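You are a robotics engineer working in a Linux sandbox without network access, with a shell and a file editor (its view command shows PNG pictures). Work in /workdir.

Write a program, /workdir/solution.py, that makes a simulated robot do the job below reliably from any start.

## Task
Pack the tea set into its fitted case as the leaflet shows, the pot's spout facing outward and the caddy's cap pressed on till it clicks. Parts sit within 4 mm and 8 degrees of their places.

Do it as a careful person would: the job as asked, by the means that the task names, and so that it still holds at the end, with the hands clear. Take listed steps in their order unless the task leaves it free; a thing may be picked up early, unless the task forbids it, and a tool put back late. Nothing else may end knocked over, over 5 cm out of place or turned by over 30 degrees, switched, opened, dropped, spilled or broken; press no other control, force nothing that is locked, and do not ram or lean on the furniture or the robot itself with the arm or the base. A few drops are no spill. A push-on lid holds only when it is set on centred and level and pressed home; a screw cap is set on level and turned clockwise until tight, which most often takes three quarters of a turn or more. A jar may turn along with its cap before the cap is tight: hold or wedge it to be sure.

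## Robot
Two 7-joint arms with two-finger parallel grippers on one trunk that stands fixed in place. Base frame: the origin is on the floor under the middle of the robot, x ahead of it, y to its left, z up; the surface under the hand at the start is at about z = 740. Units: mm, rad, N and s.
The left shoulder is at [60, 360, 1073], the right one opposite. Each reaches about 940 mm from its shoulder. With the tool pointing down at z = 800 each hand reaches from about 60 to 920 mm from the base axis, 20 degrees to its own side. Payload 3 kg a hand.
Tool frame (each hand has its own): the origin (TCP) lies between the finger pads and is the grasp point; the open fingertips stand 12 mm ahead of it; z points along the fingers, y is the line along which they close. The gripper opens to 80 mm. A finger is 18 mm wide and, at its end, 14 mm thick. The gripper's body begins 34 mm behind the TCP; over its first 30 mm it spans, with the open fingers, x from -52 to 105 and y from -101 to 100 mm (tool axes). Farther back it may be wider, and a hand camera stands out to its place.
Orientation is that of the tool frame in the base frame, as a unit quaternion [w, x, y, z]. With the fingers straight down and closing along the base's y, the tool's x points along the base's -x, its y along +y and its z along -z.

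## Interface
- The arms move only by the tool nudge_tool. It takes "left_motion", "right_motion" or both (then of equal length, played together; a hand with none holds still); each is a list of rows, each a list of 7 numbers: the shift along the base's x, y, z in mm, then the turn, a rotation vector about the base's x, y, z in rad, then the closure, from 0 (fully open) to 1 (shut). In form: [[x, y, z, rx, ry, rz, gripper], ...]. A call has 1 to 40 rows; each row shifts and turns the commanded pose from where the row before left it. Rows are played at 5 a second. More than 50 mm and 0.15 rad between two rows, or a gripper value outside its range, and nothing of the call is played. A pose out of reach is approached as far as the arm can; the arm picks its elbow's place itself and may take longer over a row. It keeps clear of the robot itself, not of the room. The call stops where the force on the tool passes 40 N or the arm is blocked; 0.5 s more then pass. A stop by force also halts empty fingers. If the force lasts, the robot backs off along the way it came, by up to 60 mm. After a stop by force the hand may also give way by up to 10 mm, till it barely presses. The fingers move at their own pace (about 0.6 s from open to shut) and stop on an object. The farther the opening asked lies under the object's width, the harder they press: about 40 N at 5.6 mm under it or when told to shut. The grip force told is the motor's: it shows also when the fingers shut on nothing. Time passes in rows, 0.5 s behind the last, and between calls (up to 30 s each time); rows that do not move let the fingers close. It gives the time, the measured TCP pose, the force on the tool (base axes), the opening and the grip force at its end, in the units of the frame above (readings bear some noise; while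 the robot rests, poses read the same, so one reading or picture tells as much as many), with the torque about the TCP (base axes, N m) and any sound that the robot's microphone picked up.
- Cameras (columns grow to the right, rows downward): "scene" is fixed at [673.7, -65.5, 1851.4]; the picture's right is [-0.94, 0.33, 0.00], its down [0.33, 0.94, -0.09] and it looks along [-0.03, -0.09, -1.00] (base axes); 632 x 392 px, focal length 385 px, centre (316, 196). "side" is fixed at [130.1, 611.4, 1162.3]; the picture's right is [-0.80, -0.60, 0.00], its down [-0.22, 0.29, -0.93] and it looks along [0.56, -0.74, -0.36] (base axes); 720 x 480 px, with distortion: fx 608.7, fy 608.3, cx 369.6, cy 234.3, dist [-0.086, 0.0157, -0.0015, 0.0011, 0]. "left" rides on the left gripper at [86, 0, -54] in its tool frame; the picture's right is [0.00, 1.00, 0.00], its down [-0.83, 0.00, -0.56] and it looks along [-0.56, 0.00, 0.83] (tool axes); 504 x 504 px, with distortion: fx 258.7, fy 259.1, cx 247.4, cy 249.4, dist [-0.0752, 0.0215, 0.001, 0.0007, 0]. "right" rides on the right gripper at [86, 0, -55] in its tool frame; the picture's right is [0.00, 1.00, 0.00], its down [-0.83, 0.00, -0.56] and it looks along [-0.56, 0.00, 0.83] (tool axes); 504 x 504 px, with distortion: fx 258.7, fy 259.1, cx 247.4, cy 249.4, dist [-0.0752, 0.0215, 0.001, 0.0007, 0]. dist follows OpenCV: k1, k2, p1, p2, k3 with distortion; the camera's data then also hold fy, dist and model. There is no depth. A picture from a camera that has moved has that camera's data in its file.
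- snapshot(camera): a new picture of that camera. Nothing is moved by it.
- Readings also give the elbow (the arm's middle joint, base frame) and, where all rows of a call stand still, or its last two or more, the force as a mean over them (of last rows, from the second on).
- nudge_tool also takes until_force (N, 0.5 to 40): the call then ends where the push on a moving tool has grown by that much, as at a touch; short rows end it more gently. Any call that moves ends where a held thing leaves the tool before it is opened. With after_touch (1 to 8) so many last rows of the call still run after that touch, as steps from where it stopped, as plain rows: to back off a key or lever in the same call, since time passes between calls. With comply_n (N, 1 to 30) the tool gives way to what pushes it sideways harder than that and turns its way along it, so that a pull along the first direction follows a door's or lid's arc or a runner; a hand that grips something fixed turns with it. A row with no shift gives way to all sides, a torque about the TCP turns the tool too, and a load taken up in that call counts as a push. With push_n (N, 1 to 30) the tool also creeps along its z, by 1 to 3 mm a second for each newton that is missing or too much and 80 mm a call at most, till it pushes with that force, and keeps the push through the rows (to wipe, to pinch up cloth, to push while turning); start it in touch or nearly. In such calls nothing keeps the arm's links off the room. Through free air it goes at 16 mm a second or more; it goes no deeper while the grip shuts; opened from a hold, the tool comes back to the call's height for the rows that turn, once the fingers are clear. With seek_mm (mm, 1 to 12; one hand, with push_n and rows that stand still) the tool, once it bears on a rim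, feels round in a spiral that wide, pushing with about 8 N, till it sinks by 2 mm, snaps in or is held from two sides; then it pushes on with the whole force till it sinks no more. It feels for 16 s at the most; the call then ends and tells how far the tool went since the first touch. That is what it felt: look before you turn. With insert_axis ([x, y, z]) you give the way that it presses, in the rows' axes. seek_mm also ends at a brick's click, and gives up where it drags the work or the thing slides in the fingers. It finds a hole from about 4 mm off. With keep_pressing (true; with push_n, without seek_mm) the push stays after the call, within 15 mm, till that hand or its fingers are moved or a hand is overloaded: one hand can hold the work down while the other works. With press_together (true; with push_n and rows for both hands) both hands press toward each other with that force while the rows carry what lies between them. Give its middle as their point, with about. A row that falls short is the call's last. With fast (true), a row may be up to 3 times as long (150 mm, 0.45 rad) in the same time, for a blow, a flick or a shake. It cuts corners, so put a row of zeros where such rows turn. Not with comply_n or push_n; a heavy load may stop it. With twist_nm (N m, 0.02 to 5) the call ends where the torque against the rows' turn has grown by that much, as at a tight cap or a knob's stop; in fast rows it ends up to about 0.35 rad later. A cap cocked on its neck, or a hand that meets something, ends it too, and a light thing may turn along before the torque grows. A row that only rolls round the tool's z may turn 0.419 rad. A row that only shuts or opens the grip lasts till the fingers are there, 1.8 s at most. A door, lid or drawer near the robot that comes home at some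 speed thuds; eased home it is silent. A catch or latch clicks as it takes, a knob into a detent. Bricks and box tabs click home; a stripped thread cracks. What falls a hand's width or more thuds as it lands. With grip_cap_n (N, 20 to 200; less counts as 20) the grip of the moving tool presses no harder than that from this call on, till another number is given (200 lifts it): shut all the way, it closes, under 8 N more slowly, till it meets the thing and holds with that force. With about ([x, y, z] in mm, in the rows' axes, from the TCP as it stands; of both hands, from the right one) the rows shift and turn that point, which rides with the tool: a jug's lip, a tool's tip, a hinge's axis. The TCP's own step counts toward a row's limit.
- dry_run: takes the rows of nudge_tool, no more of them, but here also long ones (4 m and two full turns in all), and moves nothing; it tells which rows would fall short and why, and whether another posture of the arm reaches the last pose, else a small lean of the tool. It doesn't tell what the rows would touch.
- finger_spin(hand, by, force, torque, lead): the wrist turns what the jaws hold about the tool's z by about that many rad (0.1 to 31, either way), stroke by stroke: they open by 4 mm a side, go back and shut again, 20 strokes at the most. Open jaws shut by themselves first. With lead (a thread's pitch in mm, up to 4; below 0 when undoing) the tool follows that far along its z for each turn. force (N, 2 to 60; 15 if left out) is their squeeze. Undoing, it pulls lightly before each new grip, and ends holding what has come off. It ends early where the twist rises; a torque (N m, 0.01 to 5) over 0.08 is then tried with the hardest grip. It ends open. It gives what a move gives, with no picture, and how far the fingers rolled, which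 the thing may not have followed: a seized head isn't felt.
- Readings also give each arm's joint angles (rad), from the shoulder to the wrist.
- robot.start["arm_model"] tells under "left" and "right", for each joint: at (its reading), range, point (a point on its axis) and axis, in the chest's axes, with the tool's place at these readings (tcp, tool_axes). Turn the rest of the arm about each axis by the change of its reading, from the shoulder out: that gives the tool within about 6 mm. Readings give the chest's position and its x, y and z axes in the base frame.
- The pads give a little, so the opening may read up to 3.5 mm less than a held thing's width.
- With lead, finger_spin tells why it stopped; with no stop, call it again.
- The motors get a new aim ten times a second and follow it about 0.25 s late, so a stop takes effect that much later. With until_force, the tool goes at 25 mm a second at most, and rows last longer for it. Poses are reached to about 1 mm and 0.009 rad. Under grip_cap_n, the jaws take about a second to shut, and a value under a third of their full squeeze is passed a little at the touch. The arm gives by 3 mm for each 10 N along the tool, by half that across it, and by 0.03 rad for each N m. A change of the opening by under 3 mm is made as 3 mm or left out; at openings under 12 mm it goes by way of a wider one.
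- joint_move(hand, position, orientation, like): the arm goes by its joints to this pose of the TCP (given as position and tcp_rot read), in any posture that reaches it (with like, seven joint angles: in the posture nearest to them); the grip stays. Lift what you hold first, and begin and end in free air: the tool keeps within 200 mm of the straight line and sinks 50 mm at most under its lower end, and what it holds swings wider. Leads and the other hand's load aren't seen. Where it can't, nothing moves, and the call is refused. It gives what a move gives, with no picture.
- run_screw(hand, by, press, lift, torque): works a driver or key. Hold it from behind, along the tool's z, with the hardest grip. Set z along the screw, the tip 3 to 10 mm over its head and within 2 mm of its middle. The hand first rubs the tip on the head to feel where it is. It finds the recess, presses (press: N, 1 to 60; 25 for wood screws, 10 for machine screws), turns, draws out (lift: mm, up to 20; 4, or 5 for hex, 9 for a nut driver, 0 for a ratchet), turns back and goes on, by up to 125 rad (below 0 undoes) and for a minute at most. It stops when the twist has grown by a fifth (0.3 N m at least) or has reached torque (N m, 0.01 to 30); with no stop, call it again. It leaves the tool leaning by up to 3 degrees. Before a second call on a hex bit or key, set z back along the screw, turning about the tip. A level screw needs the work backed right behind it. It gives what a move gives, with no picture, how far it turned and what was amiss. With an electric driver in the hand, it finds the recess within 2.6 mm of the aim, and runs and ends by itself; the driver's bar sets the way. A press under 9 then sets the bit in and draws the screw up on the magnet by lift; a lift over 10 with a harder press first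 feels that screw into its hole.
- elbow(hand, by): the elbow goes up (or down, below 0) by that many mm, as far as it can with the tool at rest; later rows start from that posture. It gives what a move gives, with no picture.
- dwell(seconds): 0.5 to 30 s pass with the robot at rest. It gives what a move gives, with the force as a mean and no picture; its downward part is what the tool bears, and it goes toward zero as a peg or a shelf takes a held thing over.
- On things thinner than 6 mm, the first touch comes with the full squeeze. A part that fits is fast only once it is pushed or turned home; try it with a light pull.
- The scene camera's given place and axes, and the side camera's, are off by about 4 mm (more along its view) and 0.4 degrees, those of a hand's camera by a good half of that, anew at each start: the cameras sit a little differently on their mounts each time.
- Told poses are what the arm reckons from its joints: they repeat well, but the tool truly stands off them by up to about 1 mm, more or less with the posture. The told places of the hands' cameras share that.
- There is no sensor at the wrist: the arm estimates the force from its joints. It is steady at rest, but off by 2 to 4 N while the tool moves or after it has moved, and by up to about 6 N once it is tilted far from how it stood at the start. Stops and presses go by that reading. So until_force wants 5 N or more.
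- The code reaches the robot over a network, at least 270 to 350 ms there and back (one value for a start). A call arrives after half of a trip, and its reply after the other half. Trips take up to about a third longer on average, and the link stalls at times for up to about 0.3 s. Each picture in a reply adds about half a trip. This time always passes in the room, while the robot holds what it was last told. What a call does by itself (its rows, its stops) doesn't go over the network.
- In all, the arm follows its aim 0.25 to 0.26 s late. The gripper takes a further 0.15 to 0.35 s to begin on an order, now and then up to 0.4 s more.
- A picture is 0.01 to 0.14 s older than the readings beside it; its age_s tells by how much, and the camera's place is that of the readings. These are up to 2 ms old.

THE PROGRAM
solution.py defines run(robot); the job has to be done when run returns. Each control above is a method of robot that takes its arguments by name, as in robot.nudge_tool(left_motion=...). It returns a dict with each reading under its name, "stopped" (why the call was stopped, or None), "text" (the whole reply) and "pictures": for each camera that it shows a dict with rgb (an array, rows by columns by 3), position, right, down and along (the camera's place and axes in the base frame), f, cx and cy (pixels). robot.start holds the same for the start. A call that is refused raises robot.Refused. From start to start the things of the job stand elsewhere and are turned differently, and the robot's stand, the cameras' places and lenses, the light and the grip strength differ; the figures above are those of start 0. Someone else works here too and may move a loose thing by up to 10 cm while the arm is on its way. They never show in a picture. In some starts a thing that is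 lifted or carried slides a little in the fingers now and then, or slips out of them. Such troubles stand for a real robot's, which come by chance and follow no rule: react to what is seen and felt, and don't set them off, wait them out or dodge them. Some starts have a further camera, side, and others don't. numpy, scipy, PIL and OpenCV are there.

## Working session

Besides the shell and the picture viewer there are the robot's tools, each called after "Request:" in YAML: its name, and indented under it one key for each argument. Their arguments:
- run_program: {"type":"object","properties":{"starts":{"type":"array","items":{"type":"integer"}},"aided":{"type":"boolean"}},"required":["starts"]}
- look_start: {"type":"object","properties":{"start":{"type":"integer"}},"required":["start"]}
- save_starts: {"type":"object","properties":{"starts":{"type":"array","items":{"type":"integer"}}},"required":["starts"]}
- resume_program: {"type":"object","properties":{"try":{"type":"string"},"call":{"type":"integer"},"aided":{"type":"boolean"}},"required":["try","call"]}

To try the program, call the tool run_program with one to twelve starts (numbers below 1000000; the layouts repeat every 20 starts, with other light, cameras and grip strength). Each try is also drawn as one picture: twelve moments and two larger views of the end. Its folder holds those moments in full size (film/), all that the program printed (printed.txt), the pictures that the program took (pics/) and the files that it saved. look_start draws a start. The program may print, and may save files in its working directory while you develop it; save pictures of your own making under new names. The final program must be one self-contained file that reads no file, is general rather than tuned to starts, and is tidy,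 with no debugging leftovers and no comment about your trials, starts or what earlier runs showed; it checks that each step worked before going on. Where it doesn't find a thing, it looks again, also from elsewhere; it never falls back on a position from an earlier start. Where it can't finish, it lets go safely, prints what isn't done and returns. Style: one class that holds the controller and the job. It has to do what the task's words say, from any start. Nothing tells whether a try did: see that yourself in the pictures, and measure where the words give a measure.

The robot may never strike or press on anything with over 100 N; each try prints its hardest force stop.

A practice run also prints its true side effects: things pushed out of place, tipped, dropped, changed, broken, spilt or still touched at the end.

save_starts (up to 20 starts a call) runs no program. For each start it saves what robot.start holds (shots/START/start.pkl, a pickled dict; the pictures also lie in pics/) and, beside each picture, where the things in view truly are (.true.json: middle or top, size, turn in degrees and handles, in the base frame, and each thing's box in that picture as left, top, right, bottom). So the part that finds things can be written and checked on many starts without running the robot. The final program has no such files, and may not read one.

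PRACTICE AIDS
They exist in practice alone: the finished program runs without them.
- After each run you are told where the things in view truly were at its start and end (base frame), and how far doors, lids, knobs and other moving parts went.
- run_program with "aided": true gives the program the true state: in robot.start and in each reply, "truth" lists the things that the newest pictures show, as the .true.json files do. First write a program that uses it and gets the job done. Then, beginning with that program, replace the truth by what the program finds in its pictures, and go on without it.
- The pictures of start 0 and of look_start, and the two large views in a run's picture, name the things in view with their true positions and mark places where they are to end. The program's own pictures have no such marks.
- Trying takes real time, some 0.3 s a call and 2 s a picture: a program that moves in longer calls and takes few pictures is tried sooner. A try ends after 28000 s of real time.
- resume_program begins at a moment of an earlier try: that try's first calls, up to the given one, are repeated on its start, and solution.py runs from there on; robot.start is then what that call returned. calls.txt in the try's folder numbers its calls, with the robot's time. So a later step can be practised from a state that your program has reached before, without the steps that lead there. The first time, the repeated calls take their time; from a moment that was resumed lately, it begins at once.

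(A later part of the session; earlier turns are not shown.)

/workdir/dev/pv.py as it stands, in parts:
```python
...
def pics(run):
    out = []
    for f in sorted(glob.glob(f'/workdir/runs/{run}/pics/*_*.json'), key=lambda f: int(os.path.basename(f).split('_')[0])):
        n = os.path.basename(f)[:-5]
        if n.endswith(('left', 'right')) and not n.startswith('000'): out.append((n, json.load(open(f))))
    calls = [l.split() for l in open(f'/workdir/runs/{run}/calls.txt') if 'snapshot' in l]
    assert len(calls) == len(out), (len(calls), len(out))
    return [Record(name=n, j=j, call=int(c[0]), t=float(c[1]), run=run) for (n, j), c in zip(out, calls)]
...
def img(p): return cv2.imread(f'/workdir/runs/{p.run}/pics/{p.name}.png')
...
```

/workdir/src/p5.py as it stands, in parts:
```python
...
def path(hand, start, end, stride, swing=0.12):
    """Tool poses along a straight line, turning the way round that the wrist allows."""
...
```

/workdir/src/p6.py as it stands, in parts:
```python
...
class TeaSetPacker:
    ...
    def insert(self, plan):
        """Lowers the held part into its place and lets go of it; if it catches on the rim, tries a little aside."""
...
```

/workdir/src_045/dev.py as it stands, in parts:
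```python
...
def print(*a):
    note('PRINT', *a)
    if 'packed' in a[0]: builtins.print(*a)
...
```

```bash
cd /workdir && ls && cmp solution.py final_045.py && echo same && wc -l solution.py && ls -d */ && ls runs 2>/dev/null | tail -40
```

```text
build.sh
dev
exp.py
final_035.py
final_045.py
pics
runs
shots
solution.py
src
src_010
src_024
src_027
src_035
src_042
src_043
src_045
start0
view
same
1930 solution.py
dev/
pics/
runs/
shots/
src/
src_010/
src_024/
src_027/
src_035/
src_042/
src_043/
src_045/
start0/
view/
042_start147
042_start150
042_start153
042_start158
042_start166
043_start164
043_start165
043_start167
043_start169
043_start170
043_start171
043_start173
043_start174
043_start177
043_start179
044_start165
045_start210
045_start211
045_start212
045_start213
045_start214
045_start215
045_start216
045_start217
045_start218
045_start219
045_start220
045_start221
046_start221
047_start221
048_start180
048_start182
048_start183
048_start185
048_start186
048_start188
048_start192
048_start195
048_start196
048_start198
```

```bash
cd /workdir && cat solution.py | sed -n 1,420p
```

```text
"""Packs the tea set into its fitted case in the order of the leaflet.

Lengths are in mm and poses are 4 x 4 matrices in the base frame. The parts and the case are found by
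fitting their shapes to the edges in the hand cameras' pictures.
"""
from functools import cache
from itertools import islice, product
from types import SimpleNamespace as Record

import cv2
import numpy as np
from scipy.spatial import cKDTree
from scipy.spatial.transform import Rotation

X, Y, Z = np.eye(3)


# ---------------------------------------------------------------- poses

def pose(position=(0, 0, 0), rotation=None):
    matrix = np.eye(4)
    matrix[:3, 3] = position
    if rotation is not None:
        matrix[:3, :3] = rotation
    return matrix


def turn(axis, degrees):
    return Rotation.from_rotvec(np.radians(degrees) * np.asarray(axis, float)).as_matrix()


def carry(frame, points):
    return np.asarray(points, float) @ frame[:3, :3].T + frame[:3, 3]


def inverse(frame):
    return pose(-frame[:3, :3].T @ frame[:3, 3], frame[:3, :3].T)


def twisted(frame, twist):
    """The frame shifted by twist[:3] and turned about its own origin by twist[3:]."""
    return pose(frame[:3, 3] + twist[:3], Rotation.from_rotvec(twist[3:]).as_matrix() @ frame[:3, :3])


def raised(frame, height):
    return pose(height * Z) @ frame


def twist_between(start, end):
    return np.r_[end[:3, 3] - start[:3, 3], Rotation.from_matrix(end[:3, :3] @ start[:3, :3].T).as_rotvec()]


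def displacement(start, end):
    """How far, at the most, a point of a small part moves between two of its poses."""
    twist = twist_between(start, end)
    return np.linalg.norm(twist[:3]) + 30 * np.linalg.norm(twist[3:])


def unit(vectors):
    return vectors / (np.linalg.norm(vectors, axis=-1, keepdims=True) + 1e-12)


def angle_between(a, b):
    return np.degrees(np.arccos(np.clip(unit(a) @ unit(b), -1, 1)))


# ---------------------------------------------------------------- shapes

def ring(radius, count=40):
    angles = np.arange(count) * 2 * np.pi / count
    return radius * np.c_[np.cos(angles), np.sin(angles)]


def oblong(half_x, half_y):
    return np.array([(1, 1), (-1, 1), (-1, -1), (1, -1)]) * np.array([half_x, half_y], float)


def rounded(half_x, half_y, radius):
    arc = np.radians([0, 22.5, 45, 67.5, 90])
    return np.vstack([np.array([sx * (half_x - radius), sy * (half_y - radius)])
                      + radius * np.c_[np.cos(arc + k * np.pi / 2), np.sin(arc + k * np.pi / 2)]
                      for k, (sx, sy) in enumerate([(1, 1), (-1, 1), (-1, -1), (1, -1)])])


def stack(levels):
    """Rings and paints from (outline, height, paint of the band that follows)."""
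    return (np.array([np.c_[outline, np.full(len(outline), z)] for outline, z, _ in levels]),
            [paint for _, _, paint in levels[:-1]])


def lathe(profile):
    return stack([(ring(r), z, paint) for r, z, paint in profile])


def bar(sections):
    """A bar along x from (x, cross-section in y and z, paint of the stretch that follows)."""
    ends = [(x, 0 * outline + outline.mean(0), paint) for x, outline, paint in (sections[0], sections[-1])]
    rings, paints = stack([(outline, x, paint) for x, outline, paint in ends[:1] + sections + ends[1:]])
    return np.roll(rings, 1, 2), paints


def tube(path, paint):
    """A round tube in the xz plane from (x, z, radius)."""
    path = np.array(path, float)
    centres = np.c_[path[:, 0], np.zeros(len(path)), path[:, 1]]
    across = np.cross(unit(np.gradient(centres, axis=0)), Y)
    circle = ring(1, 12)
    rings = centres[:, None] + path[:, 2, None, None] * (circle[:, :1] * Y + circle[:, 1:] * across[:, None])
    ends = np.repeat(centres[[0, -1], None], 12, 1)
    return np.concatenate([ends[:1], rings, ends[1:]]), [paint] * (len(path) + 1)


def subdivide(starts, ends, step):
    """Points along segments, with their directions, lengths and segment numbers."""
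    lengths = np.linalg.norm(ends - starts, axis=1)
    counts = np.ceil(lengths / step - 0.01).astype(int)
    owner = np.repeat(np.arange(len(starts)), counts)
    share = (np.arange(len(owner)) - (np.cumsum(counts) - counts)[owner] + 0.5) / counts[owner]
    points = starts[owner] + share[:, None] * (ends - starts)[owner]
    return points, unit(ends - starts)[owner], lengths[owner] / counts[owner], owner


def solid(*pieces):
    """Triangles, surface samples and edge samples of lofted pieces."""
    triangles, edges, skin = [], [], []
    for rings, paints in pieces:
        after = np.roll(rings, -1, 1)
        a, b, c, d = rings[:-1], after[:-1], after[1:], rings[1:]
        areas = np.cross(c - a, d - b) / 2
        normals = unit(areas)
        paints = np.repeat(np.array(paints)[:, None], rings.shape[1], 1)
        triangles += [np.stack(corners, 2).reshape(-1, 3, 3) for corners in ((a, b, c), (a, c, d))]
        for start, end, one, other, painted in (
                (rings[1:-1], after[1:-1], normals[:-1], normals[1:], paints[:-1] != paints[1:]),
                (a, d, np.roll(normals, 1, 1), normals, np.zeros(paints.shape, bool))):
            points, tangents, lengths, owner = subdivide(start.reshape(-1, 3), end.reshape(-1, 3), 4.0)
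            one, other = one.reshape(-1, 3)[owner], other.reshape(-1, 3)[owner]
            crease = np.sum(one * other, 1) < np.cos(np.radians(50))
            edges.append((points, tangents, lengths, one, other, np.maximum(painted.ravel()[owner], 0.4 * crease)))
        near, _, _, face = subdivide(a.reshape(-1, 3), d.reshape(-1, 3), 4.0)
        far = near + (b - a + c - d).reshape(-1, 3)[face] / 2
        points, _, _, row = subdivide(near, far, 4.0)
        skin.append((points, normals.reshape(-1, 3)[face][row], paints.ravel()[face][row]))
    triangles = np.concatenate(triangles)
    facing = np.cross(triangles[:, 1] - triangles[:, 0], triangles[:, 2] - triangles[:, 0])
    keep = np.linalg.norm(facing, axis=1) > 1e-6
    shape = Record(triangles=triangles[keep], facing=facing[keep])
    shape.points, shape.tangents, shape.lengths, shape.one, shape.other, shape.marked = map(np.concatenate, zip(*edges))
    shape.skin, shape.normals, shape.paints = map(np.concatenate, zip(*skin))
    shape.tree = cKDTree(shape.skin)
    shape.corners = np.unique(shape.triangles.reshape(-1, 3).round(2), axis=0)
    shape.middle = (shape.corners.min(0) + shape.corners.max(0)) / 2
    shape.radius = np.linalg.norm(shape.corners - shape.middle, axis=1).max()
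    return shape


def hidden(shape, eye, points):
    """Which points the shape hides from the eye (all in the shape's frame)."""
    corners = shape.triangles - eye
    depth = np.einsum('ij,ij->i', corners[:, 0], shape.facing)
    corners, facing, depth = corners[depth < 0], shape.facing[depth < 0], depth[depth < 0]
    rays = points - eye
    inside = (rays * (1 - 1.0 / np.linalg.norm(rays, axis=1, keepdims=True))) @ facing.T < depth
    for k in range(3):
        inside &= rays @ np.cross(corners[:, k], corners[:, (k + 1) % 3]).T <= 0
    return inside.any(1)


def outline(shape, eye):
    """Numbers and weights of the edge samples that show from the eye (in the shape's frame)."""
    rays = eye - shape.points
    one, other = np.einsum('ij,ij->i', rays, shape.one) > 0, np.einsum('ij,ij->i', rays, shape.other) > 0
    weights = np.where(one != other, 1.0, shape.marked * one)
    shown = np.flatnonzero(weights)
    shown = shown[~hidden(shape, eye, shape.points[shown] + 0.3 * unit(shape.one[shown] + shape.other[shown]))]
    spans = np.linalg.norm(np.cross(shape.tangents[shown], unit(rays[shown])), axis=1) * shape.lengths[shown]
    return shown, weights[shown] * spans


# ---------------------------------------------------------------- the tea set

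TABLE_HEIGHT = 740.0
TRAY_THICKNESS = 9.0
CASE_HEIGHT = 38.0
CASE_TOP = TABLE_HEIGHT + TRAY_THICKNESS + CASE_HEIGHT
JUG_LIP = np.array([29.0, 0.0, 58.0])


def jug_shape():
    lip = 4.3 * np.clip(1 - np.abs((np.arange(40) * 9 + 180) % 360 - 180) / 30, 0, 1)[:, None] ** 1.5 * ring(1)
    return solid(stack([(ring(0), 0, 'green'), (ring(18.7), 0, 'green'), (ring(23.4), 43.5, 'green'),
                        (ring(25.3) + lip, 58, 'green'), (ring(22.5) + lip, 58, 'green'), (ring(21), 43.5, 'green'),
                        (ring(17.3), 5.2, 'shade'), (ring(0), 5.2, 'shade')]))


def tongs_shape():
    arm = [(-60, 1.35, 1.35), (-46.5, 2.15, 2.15), (-12, 5.1, 1.5), (45, 6.3, 1.6), (60, 4.5, 1.5)]
    shape = solid(*[bar([(x, oblong(half, 7.5) + (side * y, 7.5), 'cane') for x, y, half in arm]) for side in (-1, 1)])
    sides = np.where(shape.normals[:, 1] * shape.skin[:, 1] < 0, 'cleft', 'brass')
    shape.paints = np.where(np.abs(shape.normals[:, 1]) > 0.5, sides, 'cane')
    return shape


def brush_shape():
    sections = [(-55, 5.5, 6, 'bamboo'), (-52, 7, 7.5, 'bamboo'), (16, 7, 7.5, 'bamboo'), (18, 6.4, 6.4, 'brass'),
                (25.3, 6.4, 6.4, 'bristle'), (54.5, 6.2, 6.2, 'bristle')]
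    return solid(bar([(x, rounded(wide, high, 2.6) + (0, 7.5), paint) for x, wide, high, paint in sections]))


SHAPES = {
    'pot': solid(
        lathe([(0, 0, 'clay'), (26, 0, 'clay'), (29.7, 3, 'clay'), (29.6, 45.4, 'clay'), (27.6, 51.3, 'clay'),
               (17.8, 52.3, 'clay'), (17.4, 48.2, 'shade'), (25.7, 43.7, 'shade'), (0, 4, 'shade')]),
        tube([(28.2, 23.2, 5.3), (35.2, 25.2, 5.1), (40.7, 31.2, 4.6), (43.2, 40.2, 4.2), (49.2, 49.4, 3.6)], 'clay'),
        tube([(x, z, 2.9) for x, z in [(-28, 43.7), (-40, 45.7), (-46.3, 42.7), (-49.7, 35.2), (-48.5, 24.5),
                                       (-40, 16), (-28, 14.5)]], 'clay')),
    'jug': jug_shape(),
    'caddy': solid(lathe([(0, 0, 'blue'), (22, 0, 'blue'), (22, 48.2, 'brass'), (21.1, 50.5, 'brass'),
                          (18.6, 60.1, 'brass'), (18.1, 60.1, 'shade'), (19.9, 44.8, 'shade'), (0, 43, 'shade')])),
    'cap': solid(lathe([(0, 13, 'blue'), (20, 13, 'blue'), (21, 0, 'blue'), (22.3, 0, 'blue'), (22.3, 13.6, 'blue'),
                        (21.3, 15.2, 'blue'), (0, 15.2, 'blue')])),
    'sieve': solid(lathe([(0, 0, 'steel'), (15.1, 0, 'steel'), (21.5, 13, 'bamboo'), (27, 13, 'bamboo'),
                          (27.2, 22.2, 'bamboo'), (22.4, 22.2, 'bamboo'), (19.5, 12.3, 'steel'), (14.3, 1.3, 'steel'),
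                          (0, 1.3, 'steel')])),
    'infuser': solid(lathe([(0, 0, 'steel'), (16.2, 0, 'steel'), (16.9, 29.8, 'steel'), (20.4, 29.8, 'steel'),
                            (20.7, 38.3, 'steel'), (16.8, 38.3, 'steel'), (13.4, 1.6, 'steel'), (0, 1.6, 'steel')])),
    'lid': solid(lathe([(0, 0, 'clay'), (14.8, 0, 'clay'), (14.5, 6.7, 'clay'), (20.8, 6.7, 'clay'),
                        (21.2, 9.1, 'clay'), (5.9, 12.9, 'clay'), (6.6, 22.6, 'clay'), (3.8, 23.7, 'clay'),
                        (0, 24.2, 'clay')])),
    'cup': solid(lathe([(0, 0, 'green'), (14.5, 0, 'green'), (25, 36, 'glaze'), (23.8, 36, 'glaze'),
                        (14.7, 2.5, 'glaze'), (0, 2.5, 'glaze')])),
    'saucer': solid(
        stack([(rounded(0, 0, 0), 0, 'bamboo'), (rounded(25, 25, 6.5), 0, 'bamboo'),
               (rounded(25, 25, 6.5), 8, 'bamboo'), (rounded(0, 0, 0), 8, 'bamboo')]),
        lathe([(19.1, 7.9, 'bamboo'), (19.1, 8.1, 'bamboo'), (17.5, 8.1, 'bamboo'), (17.5, 7.9, 'bamboo')])),
    'tongs': tongs_shape(),
    'brush': brush_shape(),
}

BARS = ('tongs', 'brush')
ROUND = 360


def traits(hold, reach, rests, symmetry=ROUND, azimuths=range(0, 360, 15), lookalikes=((0, 180),)):
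    """What the finder and the hands need to know of a kind of part.

    hold: the height at which the pads take it; reach: how far the fingertips pass that point;
    rests: the tilts at which it lies still; symmetry: how many turns about its z leave it as it was;
    azimuths: the sides from which it can be taken; lookalikes: (yaw, roll) of poses that look much the same.
    """
    return Record(hold=hold, reach=reach, rests=rests, symmetry=symmetry, azimuths=azimuths, lookalikes=lookalikes)


ACROSS_SPOUT = [side + off for side in (0, 180) for off in (0, -15, 15, -30, 30)]
KINDS = {
    'cup': traits(36, 6.5, (0, 74, 180)),
    'jug': traits(57, 9, (0, 83, 180), 1, ACROSS_SPOUT, [(yaw, 0) for yaw in range(20, 360, 20)] + [(0, 180)]),
    'lid': traits(20, 5, (0, 137)),
    'pot': traits(41, 6, (0, 90, -90, 180), 1, ACROSS_SPOUT, [(180, 0), (0, 180), (180, 180)]),
    'cap': traits(8, 5, (0, 180)),
    'caddy': traits(43, 7, (0, 90, 180)),
    'saucer': traits(5, 3.5, (0, 180), 4, (0, 90, 180, 270)),
    'sieve': traits(18, 3.5, (0, 180)),
    'brush': traits(12, 3, (0,), 1, (0, 180), [(180, 0)]),
    'infuser': traits(34.5, 3.5, (0, 82, 180)),
    'tongs': traits(12, 3, (0,), 1, (0, 180), [(180, 0)]),
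}

# The case's frame lies in the middle of the foam's top, the pot's pocket at +x and +y.
CASE_OUTLINE = oblong(102, 150)
FOAM_OUTLINE = oblong(97.1, 145.1)
POCKETS = [ring(30.5) + (52, 75), oblong(6.2, 55.3) + (52, 75), ring(22.5) + (52, -28), ring(22.9) + (52, -100),
           ring(23.5) + (-19.2, 102), ring(23.5) + (-19.2, 36),
           oblong(26, 26) + (-19.2, -68), oblong(11.9, 48) + (-19.2, -68),
           oblong(9, 61) + (-76.2, 68), oblong(18, 15) + (-76.2, 68),
           oblong(8, 56) + (-76.2, -70), oblong(18, 15) + (-76.2, -70)]
TRAY_OUTLINE = oblong(128.5, 418)
TABLE_OUTLINE = oblong(400, 600) + (15, 0)
LEAFLET_OUTLINE = oblong(155, 210)
LEAFLET_SLOPE = 60


def step(kind, place, seat, depth, yaw=0, onto=None):
    """A part's place in the case's frame: x and y, the height of its foot and how deep it is let in.

    A part that goes onto another is placed from that one's foot; onto is that one's number in STEPS.
    """
    return Record(kind=kind, frame=pose((*place, seat), turn(Z, yaw)), depth=depth, onto=onto)


STEPS = [step('caddy', (52, -100), -28, 28), step('jug', (52, -28), -28, 28, -90), step('pot', (52, 75), -28, 28, 90),
         step('sieve', (0, 0), 45, 13, onto=1), step('infuser', (0, 0), 22.3, 29.5, onto=2),
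         step('lid', (0, 0), 31, 7, onto=4), step('cap', (0, 0), 48, 12, onto=0),
         step('cup', (-19.2, 102), -28, 28), step('cup', (-19.2, 36), -28, 28),
         step('cup', (0, 0), 9.7, 26.3, onto=7), step('cup', (0, 0), 9.7, 26.3, onto=8),
         *[step('saucer', (-19.2, -68), -depth, depth) for depth in (28, 20, 12, 4)],
         step('tongs', (-76.2, 68), -12, 12, -90), step('brush', (-76.2, -70), -12, 12, -90)]
JUG_STEP, SIEVE_STEP = 1, 3


def depth_in(polygon, points):
    """How far the points lie inside a convex, anticlockwise polygon (below 0: outside)."""
    inward = unit(np.roll(polygon, -1, 0) - polygon)[:, ::-1] * [-1, 1]
    return (points[:, :2] @ inward.T - np.sum(polygon * inward, 1)).min(1)


def depth_in_pockets(points):
    return np.max([depth_in(pocket, points) for pocket in POCKETS], 0)


def plate(border, holes, paint, step):
    """A flat, level shape with holes."""
    corners = [np.c_[polygon, np.zeros(len(polygon))] for polygon in [border] + holes]
    points, tangents, lengths, _ = subdivide(np.vstack(corners), np.vstack([np.roll(c, -1, 0) for c in corners]), 4.0)
    skin = np.array(list(product(*[np.arange(-half + 1, half, step) for half in border[0]], [0.0])))
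    for hole in holes:
        keep = depth_in(hole, points) < 0.5
        points, tangents, lengths, skin = points[keep], tangents[keep], lengths[keep], skin[depth_in(hole, skin) < 0]
    up = np.tile(Z, (len(points), 1))
    return Record(triangles=np.zeros((0, 3, 3)), facing=np.zeros((0, 3)), points=points, tangents=tangents,
                  lengths=lengths, one=up, other=up, marked=np.ones(len(points)), skin=skin,
                  normals=np.tile(Z, (len(skin), 1)), paints=np.full(len(skin), paint), corners=corners[0],
                  middle=np.zeros(3), radius=np.linalg.norm(border[0]))


CASE = plate(FOAM_OUTLINE, POCKETS, 'foam', 4.0)
TRAY = plate(TRAY_OUTLINE, [], 'tray', 7.0)
LEAFLET = plate(LEAFLET_OUTLINE, [], 'paper', 10.0)


# ---------------------------------------------------------------- the hand

FINGERTIP = 12.0
FULL_GAP = 80.0


def hand_boxes(narrow, wide):
    """Boxes (low and high corner, tool frame) round the hand with its fingers anywhere between two gaps."""
    boxes = [[(-21, -103, -70), (21, 103, -34)], [(-24, -105, -112), (24, 105, -70)],
             [(-53, -15, -84), (-21, 15, -43)], [(70, -15, -84), (108, 15, -45)], [(21, -7, -100), (70, 7, -66)],
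             [(-50, -100, -155), (70, 100, -112)], [(-55, -55, -270), (55, 55, -155)]]
    for half, inner, outer, back, front in [(9, 0, 14, -3, FINGERTIP), (9.5, 0, 18, -9, -3),
                                            (10.5, 8, 22, -15, -9), (10.5, 10, 26, -34, -15)]:
        boxes += [[(-half, narrow / 2 + inner, back), (half, wide / 2 + outer, front)],
                  [(-half, -wide / 2 - outer, back), (half, -narrow / 2 - inner, front)]]
    return np.array(boxes, float)


def box_corners(boxes):
    return np.asarray(boxes)[..., list(product((0, 1), repeat=3)), range(3)].reshape(-1, 3)


# ---------------------------------------------------------------- pictures

def make_view(picture, tool, camera, gap, foam):
    """A hand camera's picture with its edge strengths and the pixels that the hand leaves free."""
    rgb = picture['rgb'].astype(np.float32)
    smooth = cv2.GaussianBlur(rgb, (0, 0), 0.7)
    light = cv2.GaussianBlur(rgb.mean(2), (0, 0), 4) + 25
    channels = smooth @ np.array([[0.33, 0.9, 0.4], [0.33, -0.9, 0.4], [0.33, 0, -0.8]], np.float32)
    gx, gy = (cv2.Scharr(channels, -1, *order) / (32 * light[..., None]) for order in ((1, 0), (0, 1)))
    view = Record(rgb=smooth, tensor=np.dstack([(gx * gx).sum(2), (gx * gy).sum(2), (gy * gy).sum(2)]),
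                  tool=tool, camera=camera, foam=np.float32(foam),
                  focal=np.array([picture['f'], picture.get('fy', picture['f'])]),
                  centre=np.array([picture['cx'], picture['cy']]), dist=np.array(picture.get('dist', np.zeros(5))))
    view.free = np.zeros(rgb.shape[:2], np.uint8)
    view.free[4:-4, 4:-4] = 1
    boxes = hand_boxes(gap, gap)
    for box in [boxes[0], *boxes[7:]]:
        corners = box_corners(box)
        points = np.vstack([corners, subdivide(corners[[0, 1, 4, 5]], corners[[2, 3, 6, 7]], 20.0)[0]])
        cv2.fillConvexPoly(view.free, cv2.convexHull(project(view, carry(tool, points)).astype(np.int32)), 0)
    view.free = cv2.erode(view.free, np.ones((7, 7), np.uint8))
    return view


def camera_pose(picture):
    axes = np.array([picture[key] for key in ('right', 'down', 'along')], float).T
    return pose(picture['position'], Rotation.from_matrix(axes).as_matrix())


def project(view, points):
    local = (points - view.camera[:3, 3]) @ view.camera[:3, :3]
    depth = np.maximum(local[..., 2], 1e-3)
    x, y = np.clip(local[..., 0] / depth, -3, 3), np.clip(local[..., 1] / depth, -3, 3)
    k1, k2, p1, p2, _ = view.dist
    r2 = x * x + y * y
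    scale = 1 + r2 * (k1 + k2 * r2)
    return np.stack([x * scale + 2 * p1 * x * y + p2 * (r2 + 2 * x * x),
                     y * scale + p1 * (r2 + 2 * y * y) + 2 * p2 * x * y], -1) * view.focal + view.centre


def sample(image, pixels):
    pixels = pixels.astype(np.float32)
    return cv2.remap(image, pixels[..., 0], pixels[..., 1], cv2.INTER_LINEAR)


def contrast(tensor, normals):
    """Strength of the picture's edges across the given normals, less that along them."""
    nx, ny = normals[..., 0], normals[..., 1]
    across = tensor[..., 0] * nx * nx + 2 * tensor[..., 1] * nx * ny + tensor[..., 2] * ny * ny
    return np.sqrt(np.maximum(across - 3 * (tensor[..., 0] + tensor[..., 2] - across), 0))


def sureness(strengths):
    return strengths ** 2 / (strengths ** 2 + 0.018 ** 2)


def match_edges(view, points, tangents, reach):
    """For model edge points: the offset of the picture's edge (px), its strength and px per mm."""
    pixels = project(view, points)
    along = unit(project(view, points + 0.5 * tangents) - pixels)
    normals = along[:, ::-1] * [-1, 1]
    steps = np.arange(-np.ceil(2 * reach) - 1, np.ceil(2 * reach) + 1.1, 1.0)
    lines = pixels[:, None] + steps[:, None] * normals[:, None]
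    tensor = sum(sample(view.tensor, lines + side * along[:, None]) for side in (-1.2, 0, 1.2)) / 3
    profile = contrast(tensor, normals[:, None])
    before, middle, after = profile[:, :-2], profile[:, 1:-1], profile[:, 2:]
    peak = (middle > before) & (middle >= after)
    offsets = steps[1:-1] + np.where(peak, 0.5 * (after - before) / np.maximum(2 * middle - before - after, 1e-9), 0)
```

```bash
cd /workdir && ls runs/045_start210 runs/045_start210/film | head -50; cat dev/pv.py; for s in 210 211 212 213 214 215 216 217 218 219 220 221; do echo == $s; cat runs/045_start$s/printed.txt | tail -8; done
```

```text
runs/045_start210:
calls.txt
film
film.png
pics
printed.txt
solution.py

runs/045_start210/film:
00_0s.png
01_36s.png
02_76s.png
03_152s.png
04_218s.png
05_308s.png
06_384s.png
07_542s.png
08_751s.png
09_928s.png
10_1091s.png
11_1262s.png
import sys, json, glob, os; sys.path.insert(0, '/workdir/dev')
from rl import *
def pics(run):
    out = []
    for f in sorted(glob.glob(f'/workdir/runs/{run}/pics/*_*.json'), key=lambda f: int(os.path.basename(f).split('_')[0])):
        n = os.path.basename(f)[:-5]
        if n.endswith(('left', 'right')) and not n.startswith('000'): out.append((n, json.load(open(f))))
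    calls = [l.split() for l in open(f'/workdir/runs/{run}/calls.txt') if 'snapshot' in l]
    assert len(calls) == len(out), (len(calls), len(out))
    return [Record(name=n, j=j, call=int(c[0]), t=float(c[1]), run=run) for (n, j), c in zip(out, calls)]
def cam(p):
    j = p.j; return Record(camera=camera_pose(j), focal=np.array([j['f'], j.get('fy', j['f'])]), centre=np.array([j['cx'], j['cy']]), dist=np.array(j['dist']))
def img(p): return cv2.imread(f'/workdir/runs/{p.run}/pics/{p.name}.png')
def crop(p, point, mm=55, size=150):
    v = cam(p); point = np.array(point, float); c = project(v, point); d = (point - v.camera[:3, 3]) @ v.camera[:3, 2]
    if d < 50 or c.min() < 10 or c.max() > 494: return None
    h = int(259 * mm / d); c = np.rint(c).astype(int); b = cv2.copyMakeBorder(img(p), h, h, h, h, 0)
    return cv2.resize(b[c[1]:c[1] + 2 * h, c[0]:c[0] + 2 * h], (size, size), interpolation=cv2.INTER_CUBIC)
== 210
The tea set is packed.
== 211
Setback: the saucer slipped out of the fingers.
The tea set is packed.
== 212
The tea set is packed.
== 213
The sieve no longer sits right.
Setback: the sieve does not sit right.
The tea set is packed.
== 214
The sieve no longer sits right.
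Setback: the sieve does not sit right.
The tea set is packed.
== 215
Setback: the lid is not where it was.
The tea set is packed.
== 216
The sieve no longer sits right.
Setback: the sieve does not sit right.
The tea set is packed.
== 217
The tea set is packed.
== 218
Setback: the pot is not where it was.
The tea set is packed.
== 219
The tea set is packed.
== 220
The tea set is packed.
== 221
The sieve no longer sits right.
Setback: the sieve was not gripped.
Setback: the sieve was not gripped.
Setback: the sieve was not gripped.
Setback: the sieve was not gripped.
Setback: the sieve was not gripped.
Setback: the left hand was held up on its way.
The tea set is packed.
```

```bash
cd /workdir && python3 -c "
import cv2,glob
f=sorted(glob.glob('runs/045_start210/film/*'))[-1]; print(cv2.imread(f).shape, cv2.imread('runs/045_start210/film.png').shape)
"; ls runs/045_start210/pics | tail -12
```

```text
(400, 640, 3) (1000, 1280, 3)
675_right.json
675_right.png
678_right.json
678_right.png
681_right.json
681_right.png
685_left.json
685_left.png
688_left.json
688_left.png
693_right.json
693_right.png
```

View /workdir/runs/045_start213/film.png

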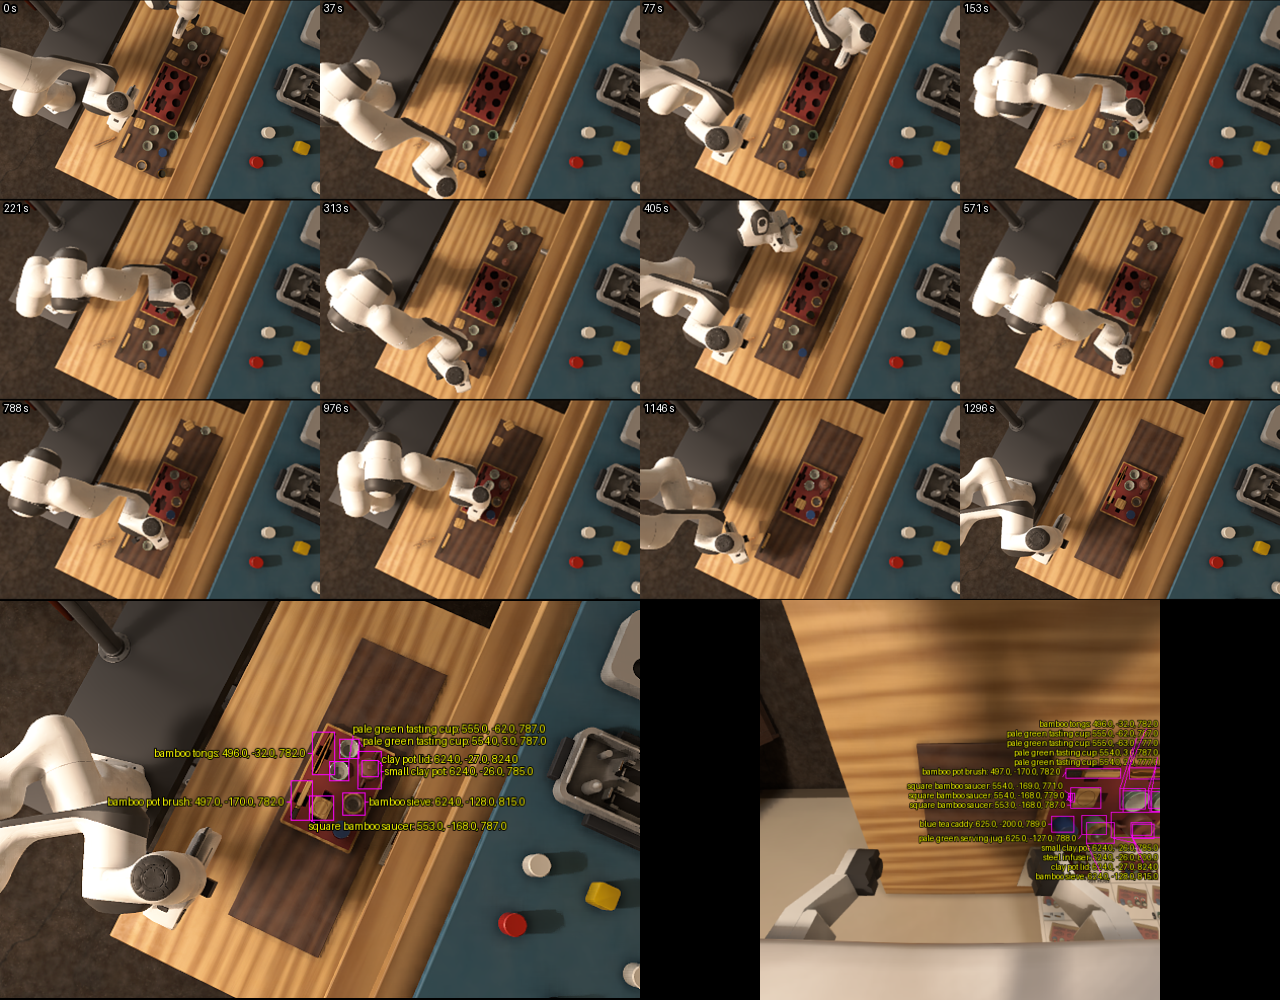

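```bash
cd /workdir && cat > dev/ends.py <<'EOF'
import sys; sys.path.insert(0, '/workdir/dev')
from pv import *
prefix = sys.argv[1]
tiles = []
for run in sorted(glob.glob(f'/workdir/runs/{prefix}_start*')):
    run = os.path.basename(run)
    p = pics(run)
    a = img(p[-1]).copy()
    a = cv2.resize(a, (400, 400), interpolation=cv2.INTER_AREA)
    cv2.putText(a, run[4:] + ' t=%d' % p[-1].t, (4, 16), 0, 0.5, (0, 255, 255), 1)
    tiles.append(a)
while len(tiles) % 4: tiles.append(tiles[0] * 0)
cv2.imwrite('/workdir/view/ends.png', np.vstack([np.hstack(tiles[i:i + 4]) for i in range(0, len(tiles), 4)]))
EOF
python3 dev/ends.py 045
```

```text
(no output)
```

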